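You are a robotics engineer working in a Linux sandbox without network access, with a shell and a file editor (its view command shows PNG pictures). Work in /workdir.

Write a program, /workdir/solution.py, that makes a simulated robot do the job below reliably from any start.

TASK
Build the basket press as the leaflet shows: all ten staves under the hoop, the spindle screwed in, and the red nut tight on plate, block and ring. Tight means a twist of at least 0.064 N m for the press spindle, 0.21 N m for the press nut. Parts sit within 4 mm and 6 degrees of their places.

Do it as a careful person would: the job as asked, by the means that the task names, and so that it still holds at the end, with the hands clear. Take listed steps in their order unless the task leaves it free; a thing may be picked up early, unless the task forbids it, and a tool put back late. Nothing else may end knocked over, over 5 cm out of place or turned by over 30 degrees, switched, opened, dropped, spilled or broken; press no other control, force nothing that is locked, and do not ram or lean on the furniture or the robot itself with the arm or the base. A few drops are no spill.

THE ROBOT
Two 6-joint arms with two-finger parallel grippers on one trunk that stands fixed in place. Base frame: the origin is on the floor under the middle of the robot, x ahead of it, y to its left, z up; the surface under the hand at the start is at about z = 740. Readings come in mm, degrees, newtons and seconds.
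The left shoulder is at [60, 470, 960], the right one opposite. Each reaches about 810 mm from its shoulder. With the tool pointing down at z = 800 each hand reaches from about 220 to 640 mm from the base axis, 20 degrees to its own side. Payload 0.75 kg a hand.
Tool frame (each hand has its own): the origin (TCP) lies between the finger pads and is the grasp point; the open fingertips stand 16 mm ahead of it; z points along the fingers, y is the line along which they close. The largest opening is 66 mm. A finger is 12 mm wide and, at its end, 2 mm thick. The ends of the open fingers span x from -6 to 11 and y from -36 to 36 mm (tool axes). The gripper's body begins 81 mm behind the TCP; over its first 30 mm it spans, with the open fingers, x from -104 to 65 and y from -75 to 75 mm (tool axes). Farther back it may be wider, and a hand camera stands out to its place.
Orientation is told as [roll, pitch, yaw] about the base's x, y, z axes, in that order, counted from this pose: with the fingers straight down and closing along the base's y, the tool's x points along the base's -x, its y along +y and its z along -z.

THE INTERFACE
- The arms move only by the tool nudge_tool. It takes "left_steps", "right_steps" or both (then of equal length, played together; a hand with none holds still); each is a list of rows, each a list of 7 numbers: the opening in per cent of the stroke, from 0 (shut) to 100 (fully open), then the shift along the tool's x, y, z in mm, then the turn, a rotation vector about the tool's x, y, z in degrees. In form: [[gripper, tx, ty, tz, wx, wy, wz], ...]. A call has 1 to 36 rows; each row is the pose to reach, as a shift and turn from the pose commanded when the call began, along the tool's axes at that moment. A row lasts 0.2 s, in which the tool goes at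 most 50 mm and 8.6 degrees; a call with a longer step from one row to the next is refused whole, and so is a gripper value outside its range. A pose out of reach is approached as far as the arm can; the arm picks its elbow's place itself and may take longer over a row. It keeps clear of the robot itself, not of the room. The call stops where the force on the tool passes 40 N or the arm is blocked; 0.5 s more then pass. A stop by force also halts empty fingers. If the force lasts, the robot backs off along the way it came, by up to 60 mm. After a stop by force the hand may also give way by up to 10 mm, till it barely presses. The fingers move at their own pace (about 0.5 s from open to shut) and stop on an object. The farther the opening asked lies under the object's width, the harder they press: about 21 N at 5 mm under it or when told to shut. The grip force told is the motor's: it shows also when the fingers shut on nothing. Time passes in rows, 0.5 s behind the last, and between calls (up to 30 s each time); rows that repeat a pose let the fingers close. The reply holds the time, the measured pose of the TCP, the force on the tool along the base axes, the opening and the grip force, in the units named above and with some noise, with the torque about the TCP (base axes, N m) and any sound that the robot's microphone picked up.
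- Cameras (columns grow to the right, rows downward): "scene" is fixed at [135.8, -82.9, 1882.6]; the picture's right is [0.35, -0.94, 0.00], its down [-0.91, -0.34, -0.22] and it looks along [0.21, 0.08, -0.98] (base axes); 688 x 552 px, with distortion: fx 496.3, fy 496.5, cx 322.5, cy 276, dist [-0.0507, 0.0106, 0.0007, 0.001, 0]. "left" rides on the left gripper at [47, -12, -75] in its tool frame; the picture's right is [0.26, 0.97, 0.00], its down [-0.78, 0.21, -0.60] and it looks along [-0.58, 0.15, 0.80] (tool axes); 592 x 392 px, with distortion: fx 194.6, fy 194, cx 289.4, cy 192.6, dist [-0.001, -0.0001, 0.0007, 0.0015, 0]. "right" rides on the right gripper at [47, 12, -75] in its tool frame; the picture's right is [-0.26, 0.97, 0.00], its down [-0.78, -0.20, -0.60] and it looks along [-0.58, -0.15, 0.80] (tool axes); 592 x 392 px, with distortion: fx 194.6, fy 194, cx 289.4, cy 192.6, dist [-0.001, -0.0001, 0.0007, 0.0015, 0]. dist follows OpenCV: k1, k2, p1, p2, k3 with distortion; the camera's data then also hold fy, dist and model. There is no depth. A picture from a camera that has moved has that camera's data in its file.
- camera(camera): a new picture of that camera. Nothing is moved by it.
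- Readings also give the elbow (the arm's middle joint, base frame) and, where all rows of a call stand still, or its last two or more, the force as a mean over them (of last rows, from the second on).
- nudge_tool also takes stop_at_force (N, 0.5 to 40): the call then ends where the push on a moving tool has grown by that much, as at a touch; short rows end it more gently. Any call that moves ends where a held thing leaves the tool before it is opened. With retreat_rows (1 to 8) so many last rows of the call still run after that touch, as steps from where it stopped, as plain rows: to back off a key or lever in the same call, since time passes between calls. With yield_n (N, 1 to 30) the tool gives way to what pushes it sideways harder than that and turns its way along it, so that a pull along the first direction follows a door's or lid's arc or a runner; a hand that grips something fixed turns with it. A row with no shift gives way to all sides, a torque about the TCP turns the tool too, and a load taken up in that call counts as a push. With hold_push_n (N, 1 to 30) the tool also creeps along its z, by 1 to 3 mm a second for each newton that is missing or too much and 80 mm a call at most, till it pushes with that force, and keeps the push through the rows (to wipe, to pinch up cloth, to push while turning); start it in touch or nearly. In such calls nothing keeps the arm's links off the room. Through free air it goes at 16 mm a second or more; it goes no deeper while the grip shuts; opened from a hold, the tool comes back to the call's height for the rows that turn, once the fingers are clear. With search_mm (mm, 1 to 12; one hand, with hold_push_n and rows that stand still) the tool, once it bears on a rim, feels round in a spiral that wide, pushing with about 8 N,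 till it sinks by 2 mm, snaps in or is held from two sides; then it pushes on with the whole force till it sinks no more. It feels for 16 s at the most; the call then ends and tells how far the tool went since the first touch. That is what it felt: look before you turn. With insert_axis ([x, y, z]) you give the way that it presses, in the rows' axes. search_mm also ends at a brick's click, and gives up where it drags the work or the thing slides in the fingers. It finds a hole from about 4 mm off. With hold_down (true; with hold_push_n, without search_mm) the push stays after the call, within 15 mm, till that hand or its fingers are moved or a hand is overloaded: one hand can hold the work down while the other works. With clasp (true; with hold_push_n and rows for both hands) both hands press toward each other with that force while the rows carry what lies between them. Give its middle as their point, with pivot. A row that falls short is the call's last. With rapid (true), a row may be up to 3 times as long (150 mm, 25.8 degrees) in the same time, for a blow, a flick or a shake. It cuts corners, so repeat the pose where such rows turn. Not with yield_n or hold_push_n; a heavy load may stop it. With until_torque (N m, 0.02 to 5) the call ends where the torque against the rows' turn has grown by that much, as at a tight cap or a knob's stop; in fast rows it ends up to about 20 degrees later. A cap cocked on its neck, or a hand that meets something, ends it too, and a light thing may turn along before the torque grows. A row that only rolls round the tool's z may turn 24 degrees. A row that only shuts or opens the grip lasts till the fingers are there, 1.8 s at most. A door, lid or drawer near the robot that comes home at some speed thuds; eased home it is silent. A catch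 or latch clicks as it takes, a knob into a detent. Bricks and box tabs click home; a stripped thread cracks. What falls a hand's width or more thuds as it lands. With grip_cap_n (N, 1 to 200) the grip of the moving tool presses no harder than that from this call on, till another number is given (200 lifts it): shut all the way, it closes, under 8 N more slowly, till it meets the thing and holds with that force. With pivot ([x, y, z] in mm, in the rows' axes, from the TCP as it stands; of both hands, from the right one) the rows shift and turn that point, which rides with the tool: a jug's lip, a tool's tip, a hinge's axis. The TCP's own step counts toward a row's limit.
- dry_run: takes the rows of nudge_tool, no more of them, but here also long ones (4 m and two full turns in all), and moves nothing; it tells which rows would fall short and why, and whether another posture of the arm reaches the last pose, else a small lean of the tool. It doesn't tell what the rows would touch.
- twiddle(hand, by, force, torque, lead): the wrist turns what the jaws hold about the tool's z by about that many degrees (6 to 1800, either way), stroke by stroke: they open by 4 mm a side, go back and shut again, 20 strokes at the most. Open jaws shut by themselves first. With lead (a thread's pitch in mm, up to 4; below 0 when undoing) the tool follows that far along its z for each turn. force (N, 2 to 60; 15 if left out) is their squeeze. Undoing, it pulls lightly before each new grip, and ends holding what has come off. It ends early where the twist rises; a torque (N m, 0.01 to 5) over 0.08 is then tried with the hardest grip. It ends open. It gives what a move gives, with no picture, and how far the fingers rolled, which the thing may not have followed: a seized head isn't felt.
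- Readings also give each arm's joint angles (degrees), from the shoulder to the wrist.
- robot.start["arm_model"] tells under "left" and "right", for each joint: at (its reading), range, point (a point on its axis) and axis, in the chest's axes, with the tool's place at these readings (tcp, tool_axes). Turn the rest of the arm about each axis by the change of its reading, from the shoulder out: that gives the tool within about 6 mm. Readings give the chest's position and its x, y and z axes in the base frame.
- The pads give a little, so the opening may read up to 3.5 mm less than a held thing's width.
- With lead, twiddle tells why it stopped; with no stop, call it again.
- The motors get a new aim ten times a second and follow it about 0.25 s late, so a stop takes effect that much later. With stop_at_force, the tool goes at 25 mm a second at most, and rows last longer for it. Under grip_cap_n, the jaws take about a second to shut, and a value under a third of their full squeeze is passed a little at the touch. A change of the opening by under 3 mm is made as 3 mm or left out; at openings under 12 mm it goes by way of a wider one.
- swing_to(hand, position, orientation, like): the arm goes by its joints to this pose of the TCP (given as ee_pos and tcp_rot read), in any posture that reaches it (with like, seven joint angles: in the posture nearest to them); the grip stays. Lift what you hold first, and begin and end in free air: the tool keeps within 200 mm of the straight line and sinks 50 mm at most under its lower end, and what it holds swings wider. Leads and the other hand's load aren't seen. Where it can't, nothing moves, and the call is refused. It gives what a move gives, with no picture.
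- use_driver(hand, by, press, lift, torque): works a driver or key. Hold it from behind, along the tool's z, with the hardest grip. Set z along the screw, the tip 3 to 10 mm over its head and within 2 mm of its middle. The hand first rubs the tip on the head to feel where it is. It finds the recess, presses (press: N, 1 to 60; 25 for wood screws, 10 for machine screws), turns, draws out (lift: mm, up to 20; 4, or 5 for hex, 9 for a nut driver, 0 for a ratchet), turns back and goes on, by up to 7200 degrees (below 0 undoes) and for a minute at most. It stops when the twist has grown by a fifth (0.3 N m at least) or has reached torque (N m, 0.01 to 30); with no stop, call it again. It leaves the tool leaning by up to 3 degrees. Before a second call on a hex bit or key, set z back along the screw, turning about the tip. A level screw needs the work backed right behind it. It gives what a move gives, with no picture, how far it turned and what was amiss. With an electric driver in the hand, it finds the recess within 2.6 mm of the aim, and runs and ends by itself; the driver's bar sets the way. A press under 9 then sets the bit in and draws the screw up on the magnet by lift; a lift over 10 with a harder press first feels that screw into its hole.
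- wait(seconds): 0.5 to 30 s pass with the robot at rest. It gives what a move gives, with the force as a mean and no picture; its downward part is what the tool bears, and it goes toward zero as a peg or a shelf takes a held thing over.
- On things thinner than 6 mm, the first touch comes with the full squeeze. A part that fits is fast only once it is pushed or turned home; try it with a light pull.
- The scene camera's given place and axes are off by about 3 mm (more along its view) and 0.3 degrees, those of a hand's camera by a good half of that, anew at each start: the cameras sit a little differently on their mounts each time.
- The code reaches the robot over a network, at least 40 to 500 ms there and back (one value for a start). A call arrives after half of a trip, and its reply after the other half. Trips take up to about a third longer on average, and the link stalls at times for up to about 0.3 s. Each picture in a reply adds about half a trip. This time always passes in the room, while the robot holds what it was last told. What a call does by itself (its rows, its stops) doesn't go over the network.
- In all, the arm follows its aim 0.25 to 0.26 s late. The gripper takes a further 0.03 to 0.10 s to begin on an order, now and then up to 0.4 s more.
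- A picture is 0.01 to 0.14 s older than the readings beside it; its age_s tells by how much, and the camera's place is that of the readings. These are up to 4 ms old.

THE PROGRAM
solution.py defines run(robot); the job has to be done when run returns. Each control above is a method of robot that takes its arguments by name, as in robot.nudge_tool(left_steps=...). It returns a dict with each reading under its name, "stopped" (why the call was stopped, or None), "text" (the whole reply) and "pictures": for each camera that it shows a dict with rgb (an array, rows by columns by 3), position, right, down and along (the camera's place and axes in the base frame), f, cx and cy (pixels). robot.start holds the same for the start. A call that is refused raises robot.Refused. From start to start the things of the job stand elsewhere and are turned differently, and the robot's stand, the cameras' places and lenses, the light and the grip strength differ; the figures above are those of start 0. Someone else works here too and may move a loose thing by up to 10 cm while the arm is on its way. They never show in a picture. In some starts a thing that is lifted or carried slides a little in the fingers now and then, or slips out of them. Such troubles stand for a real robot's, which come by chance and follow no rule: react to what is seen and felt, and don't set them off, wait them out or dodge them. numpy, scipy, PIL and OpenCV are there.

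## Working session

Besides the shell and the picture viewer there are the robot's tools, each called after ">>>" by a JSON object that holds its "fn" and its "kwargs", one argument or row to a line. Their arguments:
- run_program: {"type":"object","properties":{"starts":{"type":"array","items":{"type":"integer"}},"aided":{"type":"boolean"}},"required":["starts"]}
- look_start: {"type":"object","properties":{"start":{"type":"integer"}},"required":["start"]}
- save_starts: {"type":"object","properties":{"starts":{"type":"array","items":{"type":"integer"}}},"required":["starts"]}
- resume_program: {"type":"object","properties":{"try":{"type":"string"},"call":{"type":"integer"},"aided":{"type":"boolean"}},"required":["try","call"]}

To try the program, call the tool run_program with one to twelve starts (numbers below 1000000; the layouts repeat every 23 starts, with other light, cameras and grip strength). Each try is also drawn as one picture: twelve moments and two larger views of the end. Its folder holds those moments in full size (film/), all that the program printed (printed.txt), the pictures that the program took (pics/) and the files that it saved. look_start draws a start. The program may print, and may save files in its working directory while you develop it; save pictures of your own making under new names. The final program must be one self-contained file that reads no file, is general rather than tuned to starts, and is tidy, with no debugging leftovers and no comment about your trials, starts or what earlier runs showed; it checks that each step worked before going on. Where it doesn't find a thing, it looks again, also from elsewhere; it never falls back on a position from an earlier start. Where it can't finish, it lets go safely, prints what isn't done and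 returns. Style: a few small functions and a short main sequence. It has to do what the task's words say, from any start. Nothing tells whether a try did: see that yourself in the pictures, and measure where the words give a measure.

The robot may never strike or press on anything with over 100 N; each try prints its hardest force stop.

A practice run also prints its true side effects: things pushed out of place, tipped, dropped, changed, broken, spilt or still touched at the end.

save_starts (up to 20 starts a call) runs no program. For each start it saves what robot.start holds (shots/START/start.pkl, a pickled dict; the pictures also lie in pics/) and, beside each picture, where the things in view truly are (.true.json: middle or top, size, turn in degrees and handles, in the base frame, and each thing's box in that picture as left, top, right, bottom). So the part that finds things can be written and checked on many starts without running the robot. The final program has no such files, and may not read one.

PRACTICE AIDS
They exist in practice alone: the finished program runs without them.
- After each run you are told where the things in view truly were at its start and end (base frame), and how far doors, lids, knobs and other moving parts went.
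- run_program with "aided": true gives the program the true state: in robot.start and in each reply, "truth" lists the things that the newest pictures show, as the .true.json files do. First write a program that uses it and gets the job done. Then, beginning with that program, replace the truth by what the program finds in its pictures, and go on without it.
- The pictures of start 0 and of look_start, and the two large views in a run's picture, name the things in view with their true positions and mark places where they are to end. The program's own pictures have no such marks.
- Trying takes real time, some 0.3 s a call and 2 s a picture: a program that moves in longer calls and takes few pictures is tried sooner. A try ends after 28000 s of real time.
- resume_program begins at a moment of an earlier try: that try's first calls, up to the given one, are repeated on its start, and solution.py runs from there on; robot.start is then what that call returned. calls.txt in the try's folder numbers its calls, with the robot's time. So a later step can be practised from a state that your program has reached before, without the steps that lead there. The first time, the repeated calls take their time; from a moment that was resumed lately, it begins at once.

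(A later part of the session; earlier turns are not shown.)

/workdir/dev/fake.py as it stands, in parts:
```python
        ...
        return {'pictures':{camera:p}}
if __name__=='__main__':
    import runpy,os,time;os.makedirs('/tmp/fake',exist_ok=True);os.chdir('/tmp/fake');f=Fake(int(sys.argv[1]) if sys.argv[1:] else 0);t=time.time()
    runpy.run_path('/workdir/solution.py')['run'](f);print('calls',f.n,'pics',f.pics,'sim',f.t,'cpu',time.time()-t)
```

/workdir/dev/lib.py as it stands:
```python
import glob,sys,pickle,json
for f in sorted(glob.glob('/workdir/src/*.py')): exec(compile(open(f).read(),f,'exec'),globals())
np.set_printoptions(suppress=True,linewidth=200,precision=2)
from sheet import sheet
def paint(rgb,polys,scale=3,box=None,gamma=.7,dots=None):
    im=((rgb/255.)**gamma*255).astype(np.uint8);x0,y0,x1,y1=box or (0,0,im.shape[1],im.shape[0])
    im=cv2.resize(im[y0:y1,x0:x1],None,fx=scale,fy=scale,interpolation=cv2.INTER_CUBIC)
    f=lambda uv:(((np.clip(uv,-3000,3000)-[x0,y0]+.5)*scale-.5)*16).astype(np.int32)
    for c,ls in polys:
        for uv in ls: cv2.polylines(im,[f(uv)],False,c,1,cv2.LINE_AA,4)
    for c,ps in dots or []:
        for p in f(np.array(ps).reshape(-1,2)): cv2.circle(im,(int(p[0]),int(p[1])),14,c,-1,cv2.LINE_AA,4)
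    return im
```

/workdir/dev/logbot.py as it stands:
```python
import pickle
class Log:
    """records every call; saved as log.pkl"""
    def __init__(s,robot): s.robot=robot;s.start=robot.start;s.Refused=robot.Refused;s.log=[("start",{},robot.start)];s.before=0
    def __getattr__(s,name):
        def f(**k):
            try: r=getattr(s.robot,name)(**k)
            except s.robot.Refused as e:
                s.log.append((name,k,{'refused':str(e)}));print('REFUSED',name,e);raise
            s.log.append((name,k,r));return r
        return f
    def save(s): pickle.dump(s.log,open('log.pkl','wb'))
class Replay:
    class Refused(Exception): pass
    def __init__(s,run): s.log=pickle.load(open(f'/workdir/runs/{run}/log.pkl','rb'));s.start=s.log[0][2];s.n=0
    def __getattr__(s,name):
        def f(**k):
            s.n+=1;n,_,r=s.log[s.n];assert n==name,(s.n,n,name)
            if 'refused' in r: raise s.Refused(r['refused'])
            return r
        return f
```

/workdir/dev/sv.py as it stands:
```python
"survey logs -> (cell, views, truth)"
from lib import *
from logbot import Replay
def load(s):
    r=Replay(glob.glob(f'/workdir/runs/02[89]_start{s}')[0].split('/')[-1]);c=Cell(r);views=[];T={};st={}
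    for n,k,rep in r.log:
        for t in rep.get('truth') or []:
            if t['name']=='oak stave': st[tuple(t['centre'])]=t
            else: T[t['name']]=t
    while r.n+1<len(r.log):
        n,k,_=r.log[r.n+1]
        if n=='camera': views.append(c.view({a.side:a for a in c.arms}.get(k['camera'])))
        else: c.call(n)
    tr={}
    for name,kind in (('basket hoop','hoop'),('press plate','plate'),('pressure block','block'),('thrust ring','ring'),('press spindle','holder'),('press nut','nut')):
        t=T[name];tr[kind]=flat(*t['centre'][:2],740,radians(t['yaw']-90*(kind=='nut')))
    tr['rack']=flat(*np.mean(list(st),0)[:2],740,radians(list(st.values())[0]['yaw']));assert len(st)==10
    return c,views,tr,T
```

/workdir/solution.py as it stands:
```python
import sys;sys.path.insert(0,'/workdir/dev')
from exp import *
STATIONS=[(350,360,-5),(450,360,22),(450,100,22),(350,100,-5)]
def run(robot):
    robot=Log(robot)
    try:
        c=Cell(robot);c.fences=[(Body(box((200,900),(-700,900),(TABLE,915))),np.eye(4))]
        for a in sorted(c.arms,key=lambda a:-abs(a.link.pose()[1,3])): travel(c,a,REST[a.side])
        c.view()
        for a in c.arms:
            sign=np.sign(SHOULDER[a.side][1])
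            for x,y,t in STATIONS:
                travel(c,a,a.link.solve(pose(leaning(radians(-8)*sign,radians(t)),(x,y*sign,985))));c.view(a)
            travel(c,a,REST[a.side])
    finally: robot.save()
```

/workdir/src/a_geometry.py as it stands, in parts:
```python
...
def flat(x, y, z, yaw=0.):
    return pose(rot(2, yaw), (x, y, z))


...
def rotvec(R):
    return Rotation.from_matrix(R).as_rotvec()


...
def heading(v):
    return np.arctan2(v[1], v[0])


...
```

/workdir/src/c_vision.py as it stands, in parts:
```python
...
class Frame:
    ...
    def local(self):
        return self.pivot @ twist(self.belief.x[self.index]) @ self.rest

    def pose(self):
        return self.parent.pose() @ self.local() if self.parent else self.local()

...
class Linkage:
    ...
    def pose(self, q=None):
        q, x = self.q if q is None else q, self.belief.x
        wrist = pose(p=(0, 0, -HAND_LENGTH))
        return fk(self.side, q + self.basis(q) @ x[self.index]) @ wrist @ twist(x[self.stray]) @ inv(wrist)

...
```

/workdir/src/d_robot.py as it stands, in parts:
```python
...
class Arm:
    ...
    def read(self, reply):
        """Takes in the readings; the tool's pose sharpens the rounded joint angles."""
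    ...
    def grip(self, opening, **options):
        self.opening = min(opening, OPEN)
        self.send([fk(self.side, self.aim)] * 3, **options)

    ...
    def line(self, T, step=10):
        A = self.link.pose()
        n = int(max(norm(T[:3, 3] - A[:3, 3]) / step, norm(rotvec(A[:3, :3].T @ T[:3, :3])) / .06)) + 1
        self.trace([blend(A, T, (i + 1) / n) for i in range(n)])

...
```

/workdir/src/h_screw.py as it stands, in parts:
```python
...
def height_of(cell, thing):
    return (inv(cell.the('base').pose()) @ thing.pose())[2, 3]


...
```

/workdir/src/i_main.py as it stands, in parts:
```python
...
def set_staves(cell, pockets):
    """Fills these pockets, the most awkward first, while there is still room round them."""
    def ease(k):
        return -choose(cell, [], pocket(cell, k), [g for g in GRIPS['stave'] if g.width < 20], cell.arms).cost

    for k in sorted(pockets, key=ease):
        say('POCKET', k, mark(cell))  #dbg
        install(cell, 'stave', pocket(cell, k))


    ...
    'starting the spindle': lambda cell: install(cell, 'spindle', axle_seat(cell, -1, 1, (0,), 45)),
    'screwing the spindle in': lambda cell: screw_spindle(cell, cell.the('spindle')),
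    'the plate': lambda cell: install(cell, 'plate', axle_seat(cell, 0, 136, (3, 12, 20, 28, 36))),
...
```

```bash
cd /workdir && cat > dev/tail.py <<'E'


# ================================================================ development only
import pickle, sys, types, time, os, traceback
np.set_printoptions(suppress=True, linewidth=200, precision=1)
RESUME = None
OUT, LOG = [], []


def say(*a):
    if not OUT:
        OUT.append(open('o.txt', 'w'))
    print('%4d' % LOG[0].n if LOG else '', *a, file=OUT[0], flush=True)


def err(A, B):
    E = inv(B) @ A
    return np.r_[E[:3, 3], np.degrees(rotvec(E[:3, :3]))]


def now(cell):
    return 't=%.0f cpu=%.0f' % (cell.robot.time, time.process_time())


def truth(cell, thing):
    name = dict(ring='thrust', holder='spindle', rack='stave holder', stave='oak').get(thing.kind, thing.kind)
    c = tf(thing.pose(), thing.body.middle)
    found = [t for t in cell.robot.truth if name in t['name']]
    if not found:
        return ''
    t = min(found, key=lambda t: norm(t['centre'] - c))
    return 'TRUE %s yaw %.0f tilt %s (mine %s)' % (np.array(t['centre']), t['yaw'], t['tilt'], c - t['centre'])


def describe(p):
    if p.arm is None:
        return 'NONE'
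    R = p.grip.tool
    text = '%s%.0f/w%.0f/t%.0f/z%.0f' % (p.arm.side[0].upper(), p.cost, p.grip.width, np.degrees(np.arctan2(-R[2, 0], -R[2, 2])), R[2, 3])
    return text + ('/d%d' % p.give.choice[1] if p.give and p.give.choice else '')


def register():
    module = sys.modules['prog'] = types.ModuleType('prog')
    for k, v in list(globals().items()):
        if isinstance(v, type) and v.__module__.split('.')[0] not in ('scipy', 'numpy', 'itertools', 'functools'):
            v.__module__ = 'prog'
            setattr(module, k, v)


def mark(cell, undone=None):
    if undone is not None:
        cell.undone = undone
    robot, cell.robot = cell.robot, None
    register()
    pickle.dump(cell, open('ck%04d.pkl' % robot.n, 'wb'))
    cell.robot = robot
    robot.save()
    return now(cell)


def resumed(cell, undone):
    if RESUME:
        register()
        robot, cell = cell.robot, pickle.load(open('/workdir/runs/%s/ck%04d.pkl' % RESUME, 'rb'))
        cell.robot, robot.n, undone = robot, RESUME[1], cell.undone
        for thing in cell.things:
            thing.body = BODIES[thing.kind]
        if hasattr(robot.robot, 'adopt'):
            robot.robot.adopt(cell)
    return cell, undone


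class Log:
    def __init__(s, robot):
        s.robot, s.start, s.Refused, s.n, s.time, s.truth = robot, dict(robot.start), robot.Refused, 0, 0, []
        if RESUME:
            s.start = pickle.load(open('/workdir/runs/%s/start.pkl' % RESUME[0], 'rb'))
        pickle.dump(s.start, open('start.pkl', 'wb'))
        s.log = []

    def __getattr__(s, name):
        def call(**k):
            try:
                r = getattr(s.robot, name)(**k)
            except s.robot.Refused as e:
                s.log.append((s.n, name, k, {'refused': str(e)}))
                say('REFUSED', name, e)
                raise
            s.n += 1
            s.time, s.truth = r.get('time', s.time), r.get('truth') or s.truth
            for cam, p in r.get('pictures', {}).items():
                p['tag'] = (cam, s.n)
            s.log.append((s.n, name, k, {**r, 'pictures': {c: {**p, 'rgb': None} for c, p in r.get('pictures', {}).items()}}))
            odd = [l for l in r.get('text', '').split('\n') if l and not l.startswith(('left', 'right', 'time', 'chest', 'taken'))]
            if odd or r.get('stopped'):
                say('  REPLY', name, r.get('stopped'), [l for l in odd if l != r.get('stopped')])
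            return r
        return call

    def save(s):
        pickle.dump(s.log, open('log.pkl', 'wb'))


job = run


def run(robot):
    LOG[:] = [Log(robot)]
    try:
        job(LOG[0])
    except Exception:
        say(traceback.format_exc())
        raise
    finally:
        say('END t=%.0f cpu=%.0f' % (LOG[0].time, time.process_time()))
        LOG[0].save()
E
cat > dev/build.py <<'E'
"build.py [final | RUN CALL]"
import glob,sys,re
def source(final=False,resume=None):
    s='\n\n'.join(open(f).read() for f in sorted(glob.glob('/workdir/src/*.py')))
    if final: return ''.join(l for l in s.splitlines(True) if not l.rstrip().endswith('#dbg'))
    return s+open('/workdir/dev/tail.py').read().replace('RESUME = None','RESUME = %r'%(resume,))
if __name__=='__main__':
    a=sys.argv[1:]
    s=source(a==['final'],(a[0],int(a[1])) if len(a)==2 else None);compile(s,'solution.py','exec')
    open('/workdir/solution.py','w').write(s);print(len(s.splitlines()),'lines')
E
python3 - <<'E'
s=open('/workdir/dev/lib.py').read()
s=s.replace("np.set_printoptions","exec(compile(open('/workdir/dev/tail.py').read(),'/workdir/dev/tail.py','exec'),globals())\nnp.set_printoptions",1)
open('/workdir/dev/lib.py','w').write(s)
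s=open('/workdir/src/i_main.py').read()
s=s.replace("    for k in sorted(pockets, key=ease):\n","    pockets = [k for k in pockets if all(norm(t.local()[:3, 3] - POCKETS[k][:3, 3]) > 9 for t in cell.fitted)]  #dbg\n    for k in sorted(pockets, key=ease):\n")
open('/workdir/src/i_main.py','w').write(s)
E
cat > dev/dry.py <<'E'
"whole job on the kinematic stand-in, with perfect vision: dry.py starts"
import lib,os,time,io
from lib import *
from fake import Fake
from sv import load
os.makedirs('/tmp/fake',exist_ok=True)
WIDTH=lambda:0
class Bot(Fake):
    def nudge_tool(s,until_torque=None,**k):
        r=super().nudge_tool(**k);s.strokes=getattr(s,'strokes',0)+bool(until_torque)
        return r
def one(n):
    d=f'/tmp/fake/{n}';os.makedirs(d,exist_ok=True);os.chdir(d);lib.OUT.clear();bot=Bot(n)
    c0,views,tr,T=load(n);sys.modules['lib']=lib
    P=json.load(open('/workdir/dev/places.json'))[str(n)]
    def find(cell,thing,views): thing.put(flat(*P[thing.kind][:2],740,P[thing.kind][2]),ON_TABLE);return True
    lib.find=find;lib.refit=lambda v,t:1.;lib.mark=lambda *a:''
    def close_on(arm,grip,name): bot.hold=lambda h:grip.width-1 if h==arm.side else bot.w[h];arm.grip(0);bot.hold=lambda h:bot.w[h] if any(a.side==h and (a.held or name=='spindle' and a.cell.undone_[0].startswith('screwing')) for a in arm.cell.arms) or bot.fresh(h) else 0.
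    bot.hold=lambda h:0.
    def close_on(arm,grip,name):
        arm.grip(0);bot.w[arm.side]=arm.width=grip.width-1;bot.hold=lambda h:bot.w[h]
    lib.close_on=close_on
    st=lib.start_thread0=getattr(lib,'start_thread0',lib.start_thread)
    def start_thread(arm,seat,angle):
        st(arm,seat,angle);arm.line(seat.pose(0,angle-seat.sweep)@inv(arm.held.local()));return 0
    lib.start_thread=start_thread
    sn=lib.screw_nut0=getattr(lib,'screw_nut0',lib.screw_nut);pw=lib.pw0=getattr(lib,'pw0',lib.push_wing)
    def screw_nut(cell,nut): bot.hold=lambda h:0.;sn(cell,nut)
    lib.screw_nut=screw_nut
    lib.push_wing=lambda crank,nut,b,f:pw(crank,nut,b,f) or height_of(crank.arm.cell,nut)<NUT_HOME+.1
    t=time.time();lib.run(bot)
    L=open('o.txt').read().split('\n')
    print(n,'calls',bot.n,'pics',bot.pics,'sim %.0f cpu %.0f'%(bot.t,time.time()-t),' | '.join(re.sub(r' t=.*','',l[5:]).replace('plan ','').replace(' to seat','').replace('stave ','') for l in L if l[5:].startswith(('plan','TROUBLE','strokes','crank'))),flush=True)
import re
for n in map(int,sys.argv[1:]):
    try: one(n)
    except Exception: traceback.print_exc()
E
cat > dev/t22.py <<'E'
from sv import *
out={}
for s in range(23):
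    c,views=pickle.load(open(f'/tmp/sv{s}.pkl','rb'));_,_,tr,T=load(s);W={t.kind:t for t in c.things}
    off=np.mean([W[k].pose()[:2,3]-tr[k][:2,3] for k in ('rack','hoop','nut')],0)
    o={k:[*tr[k][:2,3],heading(tr[k][:,0])] for k in tr};o['holder'][2]=heading(W['holder'].pose()[:,0])
    for k in ('base','leaflet'): o[k]=[*(W[k].pose()[:2,3]-off),heading(W[k].pose()[:,0])]
    if s==6: o['leaflet']=[705,45,0.]
    out[s]={k:[float(x) for x in v] for k,v in o.items()};print(s,np.round(o['base'],2),np.round(o['leaflet'],2))
json.dump(out,open('/workdir/dev/places.json','w'))
E
export OMP_NUM_THREADS=1 OPENBLAS_NUM_THREADS=1; python3 dev/t22.py && python3 dev/dry.py 0
```

```text
0 [543.14  35.51   0.  ] [704.71  45.04   0.03]
1 [540.69  36.34   0.  ] [693.38  71.21   0.09]
2 [541.65  35.3   -0.01] [712.66  55.91  -0.01]
3 [543.97  35.51   0.  ] [697.76  48.16   0.03]
4 [541.8   84.5   -0.01] [703.89  82.68   0.  ]
5 [591.27 -13.22   0.01] [762.12 -12.84   0.01]
6 [539.5   35.97  -0.01] [705.  45.   0.]
7 [542.84  35.57   0.  ] [680.98 169.24  -0.07]
8 [543.09 -65.81   0.  ] [715.15 -41.71  -0.  ]
9 [542.31  34.71  -0.  ] [700.97  73.01   0.03]
10 [543.98 137.19   0.01] [708.4  135.18   0.01]
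11 [540.07 -64.27  -0.  ] [709.24 -64.     0.  ]
12 [543.33 -15.47  -0.  ] [682.7   10.08  -0.14]
13 [544.17  35.71   0.02] [711.43  39.7    0.01]
14 [540.47  37.07  -0.  ] [702.16  54.34   0.04]
15 [542.36 -65.05  -0.  ] [705.25 -65.61  -0.  ]
16 [593.68 -13.08   0.  ] [707.41 -63.05  -0.01]
17 [542.2   84.41  -0.  ] [703.33  93.08   0.03]
18 [543.7   34.41  -0.01] [711.01  32.87  -0.01]
19 [543.65  35.35   0.01] [711.5   49.86   0.02]
20 [543.23  84.8   -0.  ] [705.    81.85  -0.01]
21 [ 543.35 -165.46    0.  ] [ 689.66 -101.8    -0.04]
22 [541.33  34.97  -0.01] [713.27  58.24  -0.02]
The press is built.
0 calls 687 pics 180 sim 1399 cpu 64 L10/w28/t50/z104/d0 | L5/w28/t20/z104/d0 | L1/w10/t30/z97/d0 | L2/w10/t20/z96/d0 | L2/w10/t20/z96/d0 | L2/w10/t20/z96/d0 to [486.54  35.23 782.  ] | R4/w10/t50/z96/d0 | L2/w10/t40/z97/d0 | L2/w10/t20/z96/d0 | L19/w28/t50/z108/d9 | L3/w10/t30/z105/d0 | hoop R11/w16/t40/z22/d8 | spindle R2/w13/t50/z136/d0 | strokes left 100 L0/w13/t40/z137 | plate R9/w42/t50/z91/d28 | block R8/w52/t40/z24/d3 | ring R7/w36/t40/z22/d8 | nut L7/w30/t30/z24/d0 | crank left [-41.97  40.  ]
```

```bash
cd /workdir && python3 dev/build.py && export OMP_NUM_THREADS=1 OPENBLAS_NUM_THREADS=1 && timeout 500 python3 dev/dry.py 5 21 10 2>&1 | tail -20
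```

```text
1741 lines
Stopped: neither hand can bring the stave to its place.
Not done: the other five staves, the hoop, starting the spindle, screwing the spindle in, the plate, the block, the ring, starting the nut, tightening the nut
5 calls 278 pics 93 sim 510 cpu 46 L5/w10/t50/z96/d0 to [534.67 -13.7  782.  ] | R35/w28/t70/z101/d9 | L6/w28/t40/z105/d0 | L8/w10/t50/z104/d0 | L5/w10/t40/z105/d5 | L13/w28/t30/z109/d9 | L4/w10/t40/z97/d0 to [545.77 -46.88 782.  ] | R5/w28/t30/z97/d0 | L7/w10/t50/z104/d9 to [534.67 -13.7  782.  ] | R5/w10/t50/z104/d0 | L4/w10/t40/z97/d0 | L8/w10/t50/z104/d9 | TROUBLE neither hand can bring the to its place
Stopped: no free way for the right arm.
Not done: the other five staves, the hoop, starting the spindle, screwing the spindle in, the plate, the block, the ring, starting the nut, tightening the nut
21 calls 186 pics 68 sim 352 cpu 29 R5/w28/t20/z104/d0 | R3/w10/t40/z97/d0 | R1/w10/t30/z97/d0 | R1/w10/t20/z96/d0 | R1/w10/t20/z96/d0 | R1/w10/t30/z97/d0 | R1/w10/t30/z97/d0 | R4/w10/t40/z105/d5 | R8/w10/t50/z104/d0 | TROUBLE no free way for the right arm | TROUBLE no free way for the right arm | TROUBLE no free way for the right arm | TROUBLE no free way for the right arm | TROUBLE no free way for the right arm | TROUBLE no free way for the right arm | TROUBLE no free way for the right arm
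Stopped: neither hand can bring the spindle to its place.
Not done: starting the spindle, screwing the spindle in, the plate, the block, the ring, starting the nut, tightening the nut
10 calls 249 pics 92 sim 470 cpu 26 L3/w10/t40/z97/d0 | L1/w10/t20/z96/d0 | L1/w10/t10/z95/d0 | L1/w10/t20/z96/d0 | L1/w10/t10/z95/d0 | L15/w28/t30/z109/d9 | L3/w10/t40/z97/d0 | L1/w10/t10/z95/d0 | L1/w10/t20/z96/d0 | L1/w10/t10/z95/d0 | hoop L14/w16/t40/z22/d8 | spindle R1/w13/t40/z77/d0 to [380.   0. 810.] | TROUBLE neither hand can bring the spindle to its place
```

>>> {"fn": "run_program", "kwargs": {
  "starts": [0,1,8,17],
  "aided": true
}}

```text
start 0: the program ran to its end; ended at 576 s after 389 calls; force stops 2, the hardest at 40 N; side effects: none; picture: runs/030_start0/film.png
truly, at the start (base frame, mm): oak stave middle [404.0, 340.0, 800.0], turned -91.0 degrees; oak stave middle [404.0, 298.0, 800.0], turned -91.0 degrees; oak stave middle [403.0, 256.0, 800.0], turned -91.0 degrees; oak stave middle [403.0, 214.0, 800.0], turned -91.0 degrees; oak stave middle [402.0, 172.0, 800.0], turned -91.0 degrees; oak stave middle [484.0, 340.0, 800.0], turned -91.0 degrees; oak stave middle [484.0, 298.0, 800.0], turned -91.0 degrees; oak stave middle [483.0, 256.0, 800.0], turned -91.0 degrees; oak stave middle [483.0, 214.0, 800.0], turned -91.0 degrees; oak stave middle [482.0, 172.0, 800.0], turned -91.0 degrees; basket hoop middle [598.0, -126.0, 749.0], turned -75.0 degrees; press plate middle [739.0, -366.0, 784.0], turned -80.0 degrees; pressure block middle [306.0, -347.0, 751.0], turned -99.0 degrees; thrust ring middle [333.0, -151.0, 745.0], turned -152.0 degrees; press spindle middle [482.0, -315.0, 819.0], turned -93.0 degrees; press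 nut middle [407.0, 50.0, 753.0], turned 139.0 degrees
truly, at the end (base frame, mm): oak stave middle [421.0, 352.0, 800.0], turned -97.0 degrees; oak stave middle [527.0, -20.0, 832.0], turned 162.0 degrees; oak stave middle [499.0, 69.0, 832.0], turned 54.0 degrees; oak stave middle [591.0, 69.0, 832.0], turned 126.0 degrees; oak stave middle [603.0, 35.0, 832.0], turned -90.0 degrees; oak stave middle [500.0, 343.0, 800.0], turned -97.0 degrees; oak stave middle [487.0, 35.0, 832.0], turned 90.0 degrees; oak stave middle [591.0, 1.0, 832.0], turned 54.0 degrees; oak stave middle [563.0, 90.0, 832.0], turned 162.0 degrees; oak stave middle [528.0, 90.0, 832.0], turned -162.0 degrees; basket hoop middle [598.0, -126.0, 749.0], turned -75.0 degrees; press plate middle [739.0, -366.0, 784.0], turned -80.0 degrees; pressure block middle [306.0, -347.0, 751.0], turned -99.0 degrees; thrust ring middle [333.0, -151.0, 745.0], turned -152.0 degrees; press spindle middle [482.0, -315.0, 819.0], turned -93.0 degrees; press nut middle [407.0, 50.0, 753.0], turned 139.0 degrees
Stopped: the left arm stopped: stopped (left hand): the force on the tool passed its limit at 40 N (the readings are from after the stop); the commanded pose is now the measured one.
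Not done: the other five staves, the hoop, starting the spindle, screwing the spindle in, the plate, the block, the ring, starting the nut, tightening the nut

start 1: the program ran to its end; ended at 780 s after 639 calls; force stops 1, the hardest at 40 N; side effects: bp stave is still touched; picture: runs/030_start1/film.png
truly, at the start (base frame, mm): oak stave middle [462.0, 387.0, 800.0], turned -60.0 degrees; oak stave middle [483.0, 350.0, 800.0], turned -60.0 degrees; oak stave middle [503.0, 314.0, 800.0], turned -60.0 degrees; oak stave middle [524.0, 277.0, 800.0], turned -60.0 degrees; oak stave middle [545.0, 241.0, 800.0], turned -60.0 degrees; oak stave middle [532.0, 426.0, 800.0], turned -60.0 degrees; oak stave middle [552.0, 390.0, 800.0], turned -60.0 degrees; oak stave middle [573.0, 353.0, 800.0], turned -60.0 degrees; oak stave middle [594.0, 316.0, 800.0], turned -60.0 degrees; oak stave middle [614.0, 280.0, 800.0], turned -60.0 degrees; basket hoop middle [346.0, 71.0, 749.0], turned 171.0 degrees; press plate middle [565.0, -136.0, 784.0], turned 108.0 degrees; pressure block middle [615.0, -381.0, 751.0], turned -93.0 degrees; thrust ring middle [394.0, -144.0, 745.0], turned -20.0 degrees; press spindle middle [474.0, -316.0, 819.0], turned -107.0 degrees; press nut middle [361.0, 287.0, 753.0], turned 163.0 degrees
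truly, at the end (base frame, mm): oak stave middle [460.0, 388.0, 800.0], turned -60.0 degrees; oak stave middle [481.0, 352.0, 800.0], turned -61.0 degrees; oak stave middle [496.0, 70.0, 832.0], turned 54.0 degrees; oak stave middle [522.0, 278.0, 800.0], turned -60.0 degrees; oak stave middle [543.0, 242.0, 800.0], turned -60.0 degrees; oak stave middle [591.0, 68.0, 832.0], turned 126.0 degrees; oak stave middle [240.0, 398.0, 1044.0], turned 179.0 degrees; oak stave middle [571.0, 354.0, 800.0], turned -61.0 degrees; oak stave middle [592.0, 318.0, 800.0], turned -60.0 degrees; oak stave middle [603.0, 35.0, 832.0], turned -90.0 degrees; basket hoop middle [346.0, 71.0, 749.0], turned 171.0 degrees; press plate middle [565.0, -136.0, 784.0], turned 108.0 degrees; pressure block middle [615.0, -381.0, 751.0], turned -93.0 degrees; thrust ring middle [394.0, -144.0, 745.0], turned -20.0 degrees; press spindle middle [474.0, -316.0, 819.0], turned -107.0 degrees; press nut middle [361.0, 287.0, 753.0], turned 163.0 degrees
Stopped: the stave does not go into its place.
Not done: the first five staves, the other five staves, the hoop, starting the spindle, screwing the spindle in, the plate, the block, the ring, starting the nut, tightening the nut

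start 8: the program ran to its end; ended at 626 s after 497 calls; force stops 1, the hardest at 40 N; side effects: bp stave is still touched; picture: runs/030_start8/film.png
truly, at the start (base frame, mm): oak stave middle [495.0, 265.0, 800.0], turned -83.0 degrees; oak stave middle [500.0, 224.0, 800.0], turned -83.0 degrees; oak stave middle [505.0, 182.0, 800.0], turned -83.0 degrees; oak stave middle [510.0, 140.0, 800.0], turned -83.0 degrees; oak stave middle [515.0, 98.0, 800.0], turned -83.0 degrees; oak stave middle [575.0, 275.0, 800.0], turned -83.0 degrees; oak stave middle [579.0, 233.0, 800.0], turned -83.0 degrees; oak stave middle [584.0, 191.0, 800.0], turned -83.0 degrees; oak stave middle [589.0, 149.0, 800.0], turned -83.0 degrees; oak stave middle [594.0, 108.0, 800.0], turned -83.0 degrees; basket hoop middle [394.0, -242.0, 749.0], turned 88.0 degrees; press plate middle [569.0, -210.0, 784.0], turned -63.0 degrees; pressure block middle [738.0, -337.0, 751.0], turned -97.0 degrees; thrust ring middle [430.0, -423.0, 745.0], turned 3.0 degrees; press spindle middle [558.0, -356.0, 819.0], turned -119.0 degrees; press nut middle [376.0, -96.0, 753.0], turned 8.0 degrees
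truly, at the end (base frame, mm): oak stave middle [236.0, -395.0, 1064.0], turned -172.0 degrees; oak stave middle [591.0, -31.0, 832.0], turned -54.0 degrees; oak stave middle [504.0, 182.0, 800.0], turned -83.0 degrees; oak stave middle [509.0, 140.0, 800.0], turned -83.0 degrees; oak stave middle [514.0, 98.0, 800.0], turned -83.0 degrees; oak stave middle [573.0, 275.0, 800.0], turned -83.0 degrees; oak stave middle [578.0, 233.0, 800.0], turned -83.0 degrees; oak stave middle [583.0, 192.0, 800.0], turned -83.0 degrees; oak stave middle [588.0, 150.0, 800.0], turned -83.0 degrees; oak stave middle [594.0, 108.0, 800.0], turned -83.0 degrees; basket hoop middle [394.0, -242.0, 749.0], turned 88.0 degrees; press plate middle [569.0, -210.0, 784.0], turned -63.0 degrees; pressure block middle [738.0, -337.0, 751.0], turned -97.0 degrees; thrust ring middle [430.0, -423.0, 745.0], turned 3.0 degrees; press spindle middle [558.0, -356.0, 819.0], turned -119.0 degrees; press nut middle [376.0, -96.0, 753.0], turned 8.0 degrees
Stopped: the stave does not go into its place.
Not done: the first five staves, the other five staves, the hoop, starting the spindle, screwing the spindle in, the plate, the block, the ring, starting the nut, tightening the nut

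start 17: the program ran to its end; ended at 415 s after 308 calls; force stops 0; side effects: bp stave is still touched; picture: runs/030_start17/film.png
truly, at the start (base frame, mm): oak stave middle [504.0, 369.0, 800.0], turned -71.0 degrees; oak stave middle [518.0, 329.0, 800.0], turned -71.0 degrees; oak stave middle [532.0, 290.0, 800.0], turned -71.0 degrees; oak stave middle [545.0, 250.0, 800.0], turned -71.0 degrees; oak stave middle [559.0, 210.0, 800.0], turned -71.0 degrees; oak stave middle [580.0, 395.0, 800.0], turned -71.0 degrees; oak stave middle [594.0, 355.0, 800.0], turned -71.0 degrees; oak stave middle [607.0, 315.0, 800.0], turned -71.0 degrees; oak stave middle [621.0, 276.0, 800.0], turned -71.0 degrees; oak stave middle [635.0, 236.0, 800.0], turned -71.0 degrees; basket hoop middle [332.0, 24.0, 749.0], turned -152.0 degrees; press plate middle [533.0, -107.0, 784.0], turned -85.0 degrees; pressure block middle [697.0, -230.0, 751.0], turned 161.0 degrees; thrust ring middle [385.0, -218.0, 745.0], turned 172.0 degrees; press spindle middle [593.0, -274.0, 819.0], turned -69.0 degrees; press nut middle [276.0, 287.0, 753.0], turned 157.0 degrees
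truly, at the end (base frame, mm): oak stave middle [592.0, 119.0, 832.0], turned 126.0 degrees; oak stave middle [250.0, 393.0, 1046.0], turned -179.0 degrees; oak stave middle [562.0, 141.0, 832.0], turned 162.0 degrees; oak stave middle [527.0, 139.0, 832.0], turned 18.0 degrees; oak stave middle [499.0, 119.0, 832.0], turned -126.0 degrees; oak stave middle [574.0, 397.0, 800.0], turned -72.0 degrees; oak stave middle [602.0, 85.0, 832.0], turned -90.0 degrees; oak stave middle [601.0, 317.0, 800.0], turned -72.0 degrees; oak stave middle [563.0, 30.0, 832.0], turned -162.0 degrees; oak stave middle [592.0, 51.0, 832.0], turned -126.0 degrees; basket hoop middle [332.0, 24.0, 749.0], turned -152.0 degrees; press plate middle [533.0, -107.0, 784.0], turned -85.0 degrees; pressure block middle [697.0, -230.0, 751.0], turned 161.0 degrees; thrust ring middle [385.0, -218.0, 745.0], turned 172.0 degrees; press spindle middle [593.0, -274.0, 819.0], turned -69.0 degrees; press nut middle [276.0, 287.0, 753.0], turned 157.0 degrees
Stopped: no free way for the left arm.
Not done: the other five staves, the hoop, starting the spindle, screwing the spindle in, the plate, the block, the ring, starting the nut, tightening the nut
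```

```bash
cd /workdir; cut -c1-200 runs/030_start0/o.txt | head -130
```

```text
   0 STEP finding the parts t=0 cpu=0
  24   find base [(0.72, [544.0, 34.0]), (0.7, [566.0, 22.0]), (0.71, [564.0, 50.0]), (0.73, [532.0, 12.0])]
  24   find leaflet [(0.9, [696.0, 52.0])]
  24   find rack [(0.7, [428.0, 260.0]), (0.34, [404.0, 252.0]), (0.7, [422.0, 234.0]), (0.29, [410.0, 278.0])]
  24   find hoop [(0.83, [590.0, -124.0])]
  24   find plate [(0.69, [734.0, -356.0]), (0.26, [594.0, -122.0]), (0.18, [570.0, -130.0]), (0.19, [590.0, -148.0])]
  24   find nut [(0.6, [398.0, 50.0]), (0.29, [324.0, -148.0]), (0.46, [530.0, 516.0]), (0.42, [606.0, 106.0])]
  26     fit nut 1 0.53 5 ['l26:0.57/35']
  26   find holder [(0.71, [480.0, -306.0]), (0.18, [296.0, -342.0]), (0.21, [510.0, 284.0]), (0.15, [610.0, -126.0])]
  26   find block [(0.67, [300.0, -344.0]), (0.1, [852.0, -358.0]), (0.22, [328.0, -146.0]), (0.27, [606.0, -140.0])]
  26   find ring [(0.56, [326.0, -148.0]), (0.45, [538.0, 528.0]), (0.31, [554.0, 554.0]), (0.36, [488.0, 128.0])]
  29     fit ring 1 0.60 5 ['r29:0.73/26']
  29 STEP the first five staves t=73 cpu=46
  29 POCKET 0 t=73 cpu=47
  29 plan stave L14/w28/t60/z103/d0 to seat t=73 cpu=47
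  31   approach left [ 0.  0. 50.]
  33     fit rack 10 0.79 0 ['l33:0.80/433']
  33     fit stave 1 0.72 5 ['l33:0.84/55']
  35     fit rack 10 0.76 0 ['l35:0.77/436']
  35     fit stave 1 0.80 0 ['l35:0.84/94']
  39   gripped 27.1 miss [-0.8 -0.1 -0.2] [ 0.8 -0.3 -0.7]
  40   leave left [-15.5 -25.1  20.6]
  42     fit stave 1 0.82 0 ['l42:0.87/86']
  42   in hand [-1.2  0.2 -0.5  0.7 -1.5 -1.1] TRUE [386. 151. 847.] yaw -90 tilt 1 (mine [-6.9  1.4 -0.1])
  42   approach left [ 0.  0. 12.]
  46     fit base 1 0.00 5 [None]
  46     fit stave 1 0.91 0 ['l46:0.97/86']
  48     fit base 1 0.27 5 ['l48:0.24/17']
  48     fit stave 1 0.91 0 ['l48:0.97/86']
  48   align [ 0.1 -0.9  1.4 -0.2  0.3  0. ] TRUE [595.  11. 857.] yaw -90 tilt 1 (mine [-7.1  0.7 -0.6])
  50   down [ 1.5  0.1 19.5] 0.1 [-2.6  2.1  1.8]
  51   down [ 4.5 -1.  19.2] 4.9 [ 2.6 -4.2  7.9]
  52   down [ 4.7 -1.  19.2] 9.8 [-0.3 -0.3  6.3]
  53     fit base 1 0.80 0 ['l53:1.00/20']
  53     fit stave 1 0.73 0 ['l53:0.77/86']
  53   height 16.0 owed 9.8 TRUE [598.  11. 850.] yaw -90 tilt 2 (mine [-5.5 -1.2 -2. ])
  57     fit base 1 0.69 5 ['l57:1.00/11']
  57     fit stave 1 0.81 0 ['l57:0.86/86']
  57   align [-1.4 -0.3  0.8  0.   0.2 -0. ] TRUE [600.  36. 858.] yaw -89 tilt 3 (mine [-6.6 -0.3 -2.2])
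  61   down [ 0.1  0.4 21.7] 0.0 [ 2.1 -2.5  0.2]
  62   down [ 0.7 -0.6 18.6] 2.0 [ 0.9 -0.5  1.7]
  63   down [ 0.8 -0.1  8.9] 0.0 [0.  1.4 1.8]
  64   down [ 0.4 -0.3  4.8] 0.9 [ 0.5 -0.9  0.2]
  65   down [ 0.4 -0.4  0.9] 2.8 [-1.3  0.1  3.5]
  66   down [ 1.1 -0.7  0.9] 4.7 [-0.5  1.1  5. ]
  67   down [ 1.6 -0.6  0.7] 6.4 [-3.6  2.8  6.9]
  68   down [ 2.3 -0.9  0.6] 8.0 [-0.4  1.   5.8]
  69   down [ 3.2 -1.1  0.6] 9.6 [-3.3  4.3  8.4]
  70     fit base 1 0.77 0 ['l70:0.86/43']
  70     fit stave 1 0.88 2 ['l70:0.93/83']
  70   height -1.8 owed 9.6 TRUE [602.  35. 832.] yaw -89 tilt 2 (mine [-7.1  0.1 -1.8])
  72   leave left [-31.5  -0.3  17.4]
  74     fit base 1 0.88 0 ['l74:0.94/70']
  74     fit stave 1 0.82 0 ['l74:0.87/78']
  74   placed [-0.1  0.3 -1.8 -0.7 -0.3  0.5] TRUE [603.  35. 832.] yaw -90 tilt 1 (mine [-10.5   0.4  -1.8])
  74 POCKET 1 t=132 cpu=51
  74 plan stave L1/w10/t30/z97/d0 to seat t=132 cpu=51
  75   approach left [ -0.3 -25.   43.3]
  78     fit rack 9 0.70 5 ['l78:0.70/458']
  78     fit stave 1 0.59 5 ['l78:0.64/56']
  80     fit rack 9 0.75 0 ['l80:0.76/443']
  80     fit stave 1 0.74 0 ['l80:0.78/82']
  82   gripped 9.0 miss [ 0.3 -0.4  0.1] [-0.1  0.1  0. ]
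  84   leave left [  0.3 -18.6  30.8]
  86     fit stave 1 0.86 0 ['l86:0.93/61']
  86   in hand [ 0.4  0.  -0.2  0.6  0.5  0.4] TRUE [402. 199. 857.] yaw -91 tilt 1 (mine [-7.4  0.7 -0.8])
  86   approach left [-1.  23.6  4.2]
  89     fit base 2 0.85 0 ['l89:0.87/158']
  89     fit stave 1 0.68 5 ['l89:0.79/63']
  91     fit base 2 0.91 0 ['l91:0.94/145']
  91     fit stave 1 0.71 5 ['l91:0.77/61']
  91   align [-3.4  0.6  1.4  0.3  0.9 -0. ] TRUE [590.  72. 859.] yaw 126 tilt 1 (mine [-9.3  0.8 -2.4])
  95     fit base 2 0.92 0 ['l95:0.95/141']
  95     fit stave 1 0.74 0 ['l95:0.80/64']
  95   align [-0.7  0.4 -0.5  0.3  1.  -0. ] TRUE [591.  69. 856.] yaw 126 tilt 1 (mine [-8.6  1.1 -1.3])
  99   down [ 1.5 -0.7 21.5] 1.2 [-5.6  4.7  0.1]
 100   down [-1.5  0.  15.2] 0.0 [ 4.9 -3.   0.8]
 101   down [-1.1 -0.3 11.2] 1.0 [ 5.7 -2.7  0.3]
 102   down [-0.9  0.   5.6] 0.4 [ 4.7 -1.8  0.7]
 103   down [ 0.1 -0.6  0.2] 1.5 [ 5.2 -2.1  6.4]
 104     fit base 2 0.88 0 ['l104:0.91/161']
 104     fit stave 1 0.65 5 ['l104:0.75/61']
 104   height -1.9 owed 1.5 TRUE [591.  69. 832.] yaw 126 tilt 1 (mine [-9.1  0.3 -1.7])
 105   leave left [ 0.  0. 50.]
 107     fit base 2 0.91 0 ['l107:0.94/138']
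 107     fit stave 1 0.79 0 ['l107:0.86/63']
 107   placed [-0.1 -0.1 -0.2 -0.3 -0.6 -0.1] TRUE [591.  69. 832.] yaw 126 tilt 0 (mine [-9.   1.6 -0. ])
 107 POCKET 3 t=177 cpu=55
 107 plan stave L1/w10/t20/z96/d0 to seat t=177 cpu=56
 108   approach left [ -0.3 -17.2  46.9]
 112     fit rack 8 0.50 5 ['l112:0.54/274']
 112     fit stave 1 0.59 5 ['l112:0.66/44']
 114     fit rack 8 0.55 5 ['l114:0.57/370']
 114     fit stave 1 0.78 2 ['l114:0.83/75']
 118   gripped 10.3 miss [-1.5  0.3 -2.1] [-2.6  0.3 -6.7]
 121   leave left [  1.7 -12.   33.9]
 123     fit stave 1 0.82 0 ['l123:0.90/50']
 123   in hand [-1.5  0.1 -1.9  0.3  0.  -0.2] TRUE [488. 162. 862.] yaw -99 tilt 6 (mine [-6.7 -0.3  2.5])
 123   approach left [-3.9 -1.3 11.3]
 127     fit base 3 0.83 0 ['l127:0.85/165']
 127     fit stave 1 0.75 0 ['l127:0.82/50']
 129     fit base 3 0.88 0 ['l129:0.91/164']
 129     fit stave 1 0.71 5 ['l129:0.76/50']
 129   align [ 1.1  0.6  2.6  0.1 -0.2  0. ] TRUE [527.  91. 856.] yaw -162 tilt 2 (mine [-7.4 -0.1  1.9])
 132   down [-0.  -0.5 18.7] 0.0 [ 2.1 -1.3  0.6]
 133   down [ 0.6 -1.1 16.4] 2.7 [-1.3  0.8  3.4]
 134   down [ 0.2 -0.9  9. ] 0.3 [ 1.1 -0.5  1.9]
 135   down [ 0.6 -1.   5.8] 2.0 [ 1.  -0.1  1.4]
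 136   down [ 3.8 -0.9  3.3] 6.3 [ 2.5 -2.7 11.4]
 137   down [ 4.4 -1.5  3.2] 10.6 [-1.  -0.7 12.1]
 138     fit base 3 0.85 0 ['l138:0.87/159']
 138     fit stave 1 0.77 2 ['l138:0.88/34']
 138   height 2.4 owed 10.6 TRUE [528.  89. 832.] yaw -162 tilt 1 (mine [-7.8  0.1  2.7])
 140   leave left [ 0.  0. 50.]
 142     fit base 3 0.82 0 ['l142:0.84/172']
 142     fit stave 1 0.73 0 ['l142:0.80/54']
 142   placed [-0.  -0.4 -0.5  0.7 -0.1 -0.6] TRUE [528.  89. 832.] yaw -162 tilt 1 (mine [-8.9  0.1 -0.1])
 142 POCKET 4 t=225 cpu=58
 142 plan stave L10/w10/t30/z97/d9 to seat t=225 cpu=60
 143   approach left [ -0.4 -25.1  43.2]
 147     fit rack 7 0.60 5 ['l147:0.61/440']
 147     fit stave 1 0.63 5 ['l147:0.67/48']
 149     fit rack 7 0.58 5 ['l149:0.61/438']
 149     fit stave 1 0.78 0 ['l149:0.83/82']
 152   gripped 9.1 miss [ 0.3 -0.2 -0.4] [-0.5 -0.2 -0.1]
 153   leave left [ -2.3 -18.   31.1]
 155     fit stave 1 0.85 0 ['l155:0.92/61']
 155   in hand [ 0.9  0.1 -0.7  0.6  0.   0.3] TRUE [408. 248. 860.] yaw -97 tilt 0 (mine [-6.6  2.  -0.5])
 155   approach left [-12.9 -19.8   4.2]
 158     fit base 4 0.88 0 ['l158:0.90/242']
```

```bash
cd /workdir && cat > dev/moved.py <<'E'
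"moved.py RUN: when did things move, by the truth"
import pickle,sys,numpy as np
log=pickle.load(open(f'/workdir/runs/{sys.argv[1]}/log.pkl','rb'));last={}
for n,name,k,r in log:
    for t in r.get('truth') or []:
        if t['name'] in('oak stave',): continue
        v=np.r_[t['centre'],t.get('yaw',0)];o=last.get(t['name'])
        if o is not None and abs(v-o[1]).max()>1.5 and (len(sys.argv)<3 or sys.argv[2] in t['name']): print(t['name'],'between',o[0],'and',n,o[1],'->',v)
        if o is None or abs(v-o[1]).max()>1.5: last[t['name']]=[n,v]
        else: o[0]=n
E
for s in 0 1 8 17; do echo $s; python3 dev/moved.py 030_start$s; done; cut -c1-200 runs/030_start0/o.txt | tail -n +131 | grep -v "  down\|  fit" | head -80
```

```text
0
1
8
17
 160   align [-1.6 -1.6 -5.5 -0.4 -0.1 -0. ] TRUE [499.  72. 852.] yaw 59 tilt 0 (mine [-8.4  0.  -2. ])
 164   align [-1.   1.7  2.9 -0.2 -0.1 -0. ] TRUE [501.  70. 861.] yaw 59 tilt 0 (mine [-8.2 -0.2 -2.7])
 174   height 11.6 owed 11.6 TRUE [499.  69. 846.] yaw 58 tilt 1 (mine [-8.  -0.7 -2. ])
 176   leave left [ 0.  0. 36.]
 178   placed [ 0.1 -0.6 -0.7 -0.4 -0.5 -0. ] TRUE [499.  69. 832.] yaw 54 tilt 0 (mine [-8.3  1.4 -0.2])
 178 POCKET 2 t=275 cpu=64
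 178 plan stave L2/w10/t20/z96/d5 to seat t=275 cpu=66
 179   approach left [ -2.2 -17.1  46.9]
 187   gripped 9.0 miss [-0.3 -0.6  0.2] [-0.   0.1 -0. ]
 188   leave left [ -0.8 -13.   33.5]
 190   in hand [ 0.2  0.2 -0.7  0.8  0.1  0.3] TRUE [483. 203. 862.] yaw -98 tilt 2 (mine [-6.   0.9 -0.7])
 190   approach left [-1.5 35.4  6.3]
 195   align [-2.1  0.2  1.9  0.4  0.1 -0. ] TRUE [560.  91. 859.] yaw 162 tilt 0 (mine [-8.1  0.1 -1.6])
 203   height 4.9 owed 2.0 TRUE [563.  90. 839.] yaw 162 tilt 0 (mine [-10.    0.8  -1.6])
 204   leave left [-16.4   4.2  47.1]
 206   placed [-0.1 -0.1  0.1 -0.1 -0.5 -0.4] TRUE [563.  90. 832.] yaw 162 tilt 0 (mine [-9.7  0.8  0.6])
 206 STEP the other five staves t=315 cpu=69
 206 POCKET 9 t=315 cpu=70
 206 plan stave L2/w10/t20/z104/d0 to [479.9  36.7 782.4] t=315 cpu=76
 207   approach left [ 0.  0. 50.]
 214   gripped 9.0 miss [ 0.2 -0.3  0.6] [ 0.5 -0.3  0.8]
 215   leave left [ -0.7 -13.1  33.5]
 217   in hand [0.2 0.1 0.  1.2 0.  0.2] TRUE [486. 246. 861.] yaw -97 tilt 1 (mine [-5.7  0.9 -0.6])
 217   approach left [-13.9 -19.2   4.2]
 223   align [-0.4  0.9 -1.5 -0.  -0.1 -0. ] TRUE [488.  37. 856.] yaw 90 tilt 0 (mine [-7.3  0.1 -2.1])
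 232   height -1.8 owed 2.9 TRUE [487.  36. 832.] yaw 90 tilt 0 (mine [-7.5  1.2 -1.4])
 234   leave left [ 0.  0. 50.]
 236   placed [-0.   0.3  0.1  0.1 -0.2 -0. ] TRUE [488.  35. 832.] yaw 90 tilt 0 (mine [-8.1  1.8  0.5])
 236 plan stave R3/w10/t40/z97/d0 to seat t=362 cpu=79
 239   approach right [ 0.  0. 50.]
 247   gripped 9.1 miss [-1.2  0.8 -0.5] [-0.  -0.3 -0.3]
 248   leave right [  0.7 -22.9  27.8]
 250   in hand [-2.5  0.7  2.1  3.3 -2.1  2.3] TRUE [488.  10. 889.] yaw 89 tilt 1 (mine [-6.2  4.  -3.5])
 250   approach right [  0.8 -23.6   4.2]
 255   align [-1.8  0.8  1.4  0.   0.  -0. ] TRUE [587.  -1. 860.] yaw 58 tilt 1 (mine [-6.4  3.6 -3.4])
 262   height 13.5 owed 9.8 TRUE [590.   0. 849.] yaw 58 tilt 3 (mine [-5.6  5.1 -3.3])
 266   align [-1.   1.2  0.7 -0.3  0.   0. ] TRUE [586.  -1. 860.] yaw 58 tilt 4 (mine [-5.5  4.7 -4. ])
 272   height 33.9 owed 10.6 TRUE [588.  -1. 870.] yaw 58 tilt 3 (mine [-6.1  5.1 -3.8])
 276   align [ 2.4 -1.2  4.9 -0.3 -0.7 -0. ] TRUE [590.  -1. 863.] yaw 58 tilt 3 (mine [-6.   5.4 -2.9])
 284   height 13.7 owed 10.2 TRUE [589.   1. 849.] yaw 57 tilt 6 (mine [-6.9  4.1 -3.2])
 288   align [ 0.6 -0.9  0.6 -0.  -0.3 -0. ] TRUE [591.   0. 859.] yaw 58 tilt 1 (mine [-7.9  3.2 -3.2])
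 292   align [-2.3  1.7 -1.4 -0.  -0.2 -0. ] TRUE [587.  -1. 857.] yaw 58 tilt 1 (mine [-7.7  3.5 -3.2])
 296   height 21.9 owed 9.7 TRUE [588.  -1. 858.] yaw 58 tilt 1 (mine [-7.3  4.4 -3.9])
 300   align [-2.6 -1.6  1.7  0.   0.2 -0. ] TRUE [589.  -3. 861.] yaw 58 tilt 1 (mine [-6.9  3.6 -4.1])
 309   height 9.8 owed 12.9 TRUE [593.   1. 845.] yaw 57 tilt 2 (mine [-7.8  3.9 -3. ])
 311   leave right [ 0.  0. 36.]
 313   placed [-0.1  0.1  0.  -0.3 -0.   0.2] TRUE [591.   1. 832.] yaw 54 tilt 0 (mine [-9.2  2.7  0.2])
 313 POCKET 5 t=460 cpu=87
 313 plan stave L2/w10/t20/z96/d0 to seat t=460 cpu=87
 316   approach left [ -2.4 -17.   47. ]
 323   gripped 9.1 miss [ 0.1 -0.2 -0.4] [-0.1  0.3 -0.2]
 325   leave left [  1.9 -12.6  33.7]
 327   in hand [ 0.8  0.1 -1.3  0.8 -0.4  0.2] TRUE [497. 287. 861.] yaw -97 tilt 6 (mine [-4.2  0.7  0.6])
 327   approach left [-13.9 -19.1   4.2]
 333   align [-1.7 -2.  -1.7 -0.2  0.3  0. ] TRUE [486.  38. 855.] yaw 90 tilt 1 (mine [-8.2  0.2 -1.2])
 337   align [ 0.5  1.   2.2 -0.8  0.6  0. ] TRUE [489.  35. 860.] yaw 90 tilt 1 (mine [-7.8  0.6 -2.3])
 346   height -1.8 owed 1.0 TRUE [487.  35. 832.] yaw 90 tilt 1 (mine [-7.6  0.1 -1.3])
 347   leave left [ 0.  0. 50.]
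 349   placed [-0.   0.  -0.   0.2 -0.3  0. ] TRUE [487.  35. 832.] yaw 90 tilt 0 (mine [-7.6  2.1  0.5])
 349 POCKET 7 t=511 cpu=90
 349 plan stave L2/w10/t40/z97/d0 to seat t=511 cpu=91
 350   approach left [ 0.  0. 50.]
 359   gripped 9.1 miss [-0.3  0.6  0.2] [-0.3 -0.2  0.3]
 360   leave left [ -0.5 -23.3  27.4]
 362   in hand [-0.9  0.1  0.1  0.5 -0.4  0.2] TRUE [414. 287. 854.] yaw -97 tilt 6 (mine [-4.5  0.8 -0.8])
 362   approach left [-7.3  2.2  9.3]
 368   align [-0.4 -0.5  1.5  0.2 -0.3  0. ] TRUE [524. -19. 859.] yaw 163 tilt 0 (mine [-5.9  1.7 -2.2])
 379   height -2.0 owed 6.9 TRUE [527. -18. 832.] yaw 162 tilt 1 (mine [-6.5  1.9 -1.7])
 381   leave left [ 14.6 -15.3  45.3]
 383   placed [ 0.   0.1  0.  -0.9 -0.1  0.5] TRUE [528. -18. 832.] yaw 162 tilt 1 (mine [-8.9  2.   0.3])
 383 POCKET 8 t=556 cpu=94
 383 plan stave L1/w10/t20/z96/d0 to [393.3 185.2 749.2] t=556 cpu=103
 384   approach left [ -2.1 -17.   47. ]
 385   REPLY swing_to stopped (left hand): the force on the tool passed its limit at 40 N (the readings are from after the stop); the commanded pose is now the measured one ['stops so far: 1, the hard
 385 TROUBLE the left arm stopped: stopped (left hand): the force on the tool passed its limit at 40 N (the readings are from after the stop); the commanded pose is now the measured one t=569 cpu=103
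 386   REPLY swing_to stopped (left hand): the force on the tool passed its limit at 40 N (the readings are from after the stop); the commanded pose is now the measured one ['stops so far: 2, the hard
 387   REPLY swing_to None ['stops so far: 2, the hardest at 40 N']
 388   REPLY swing_to None ['stops so far: 2, the hardest at 40 N']
 389   REPLY nudge_tool None ['stops so far: 2, the hardest at 40 N']
 389 END t=576 cpu=104
```

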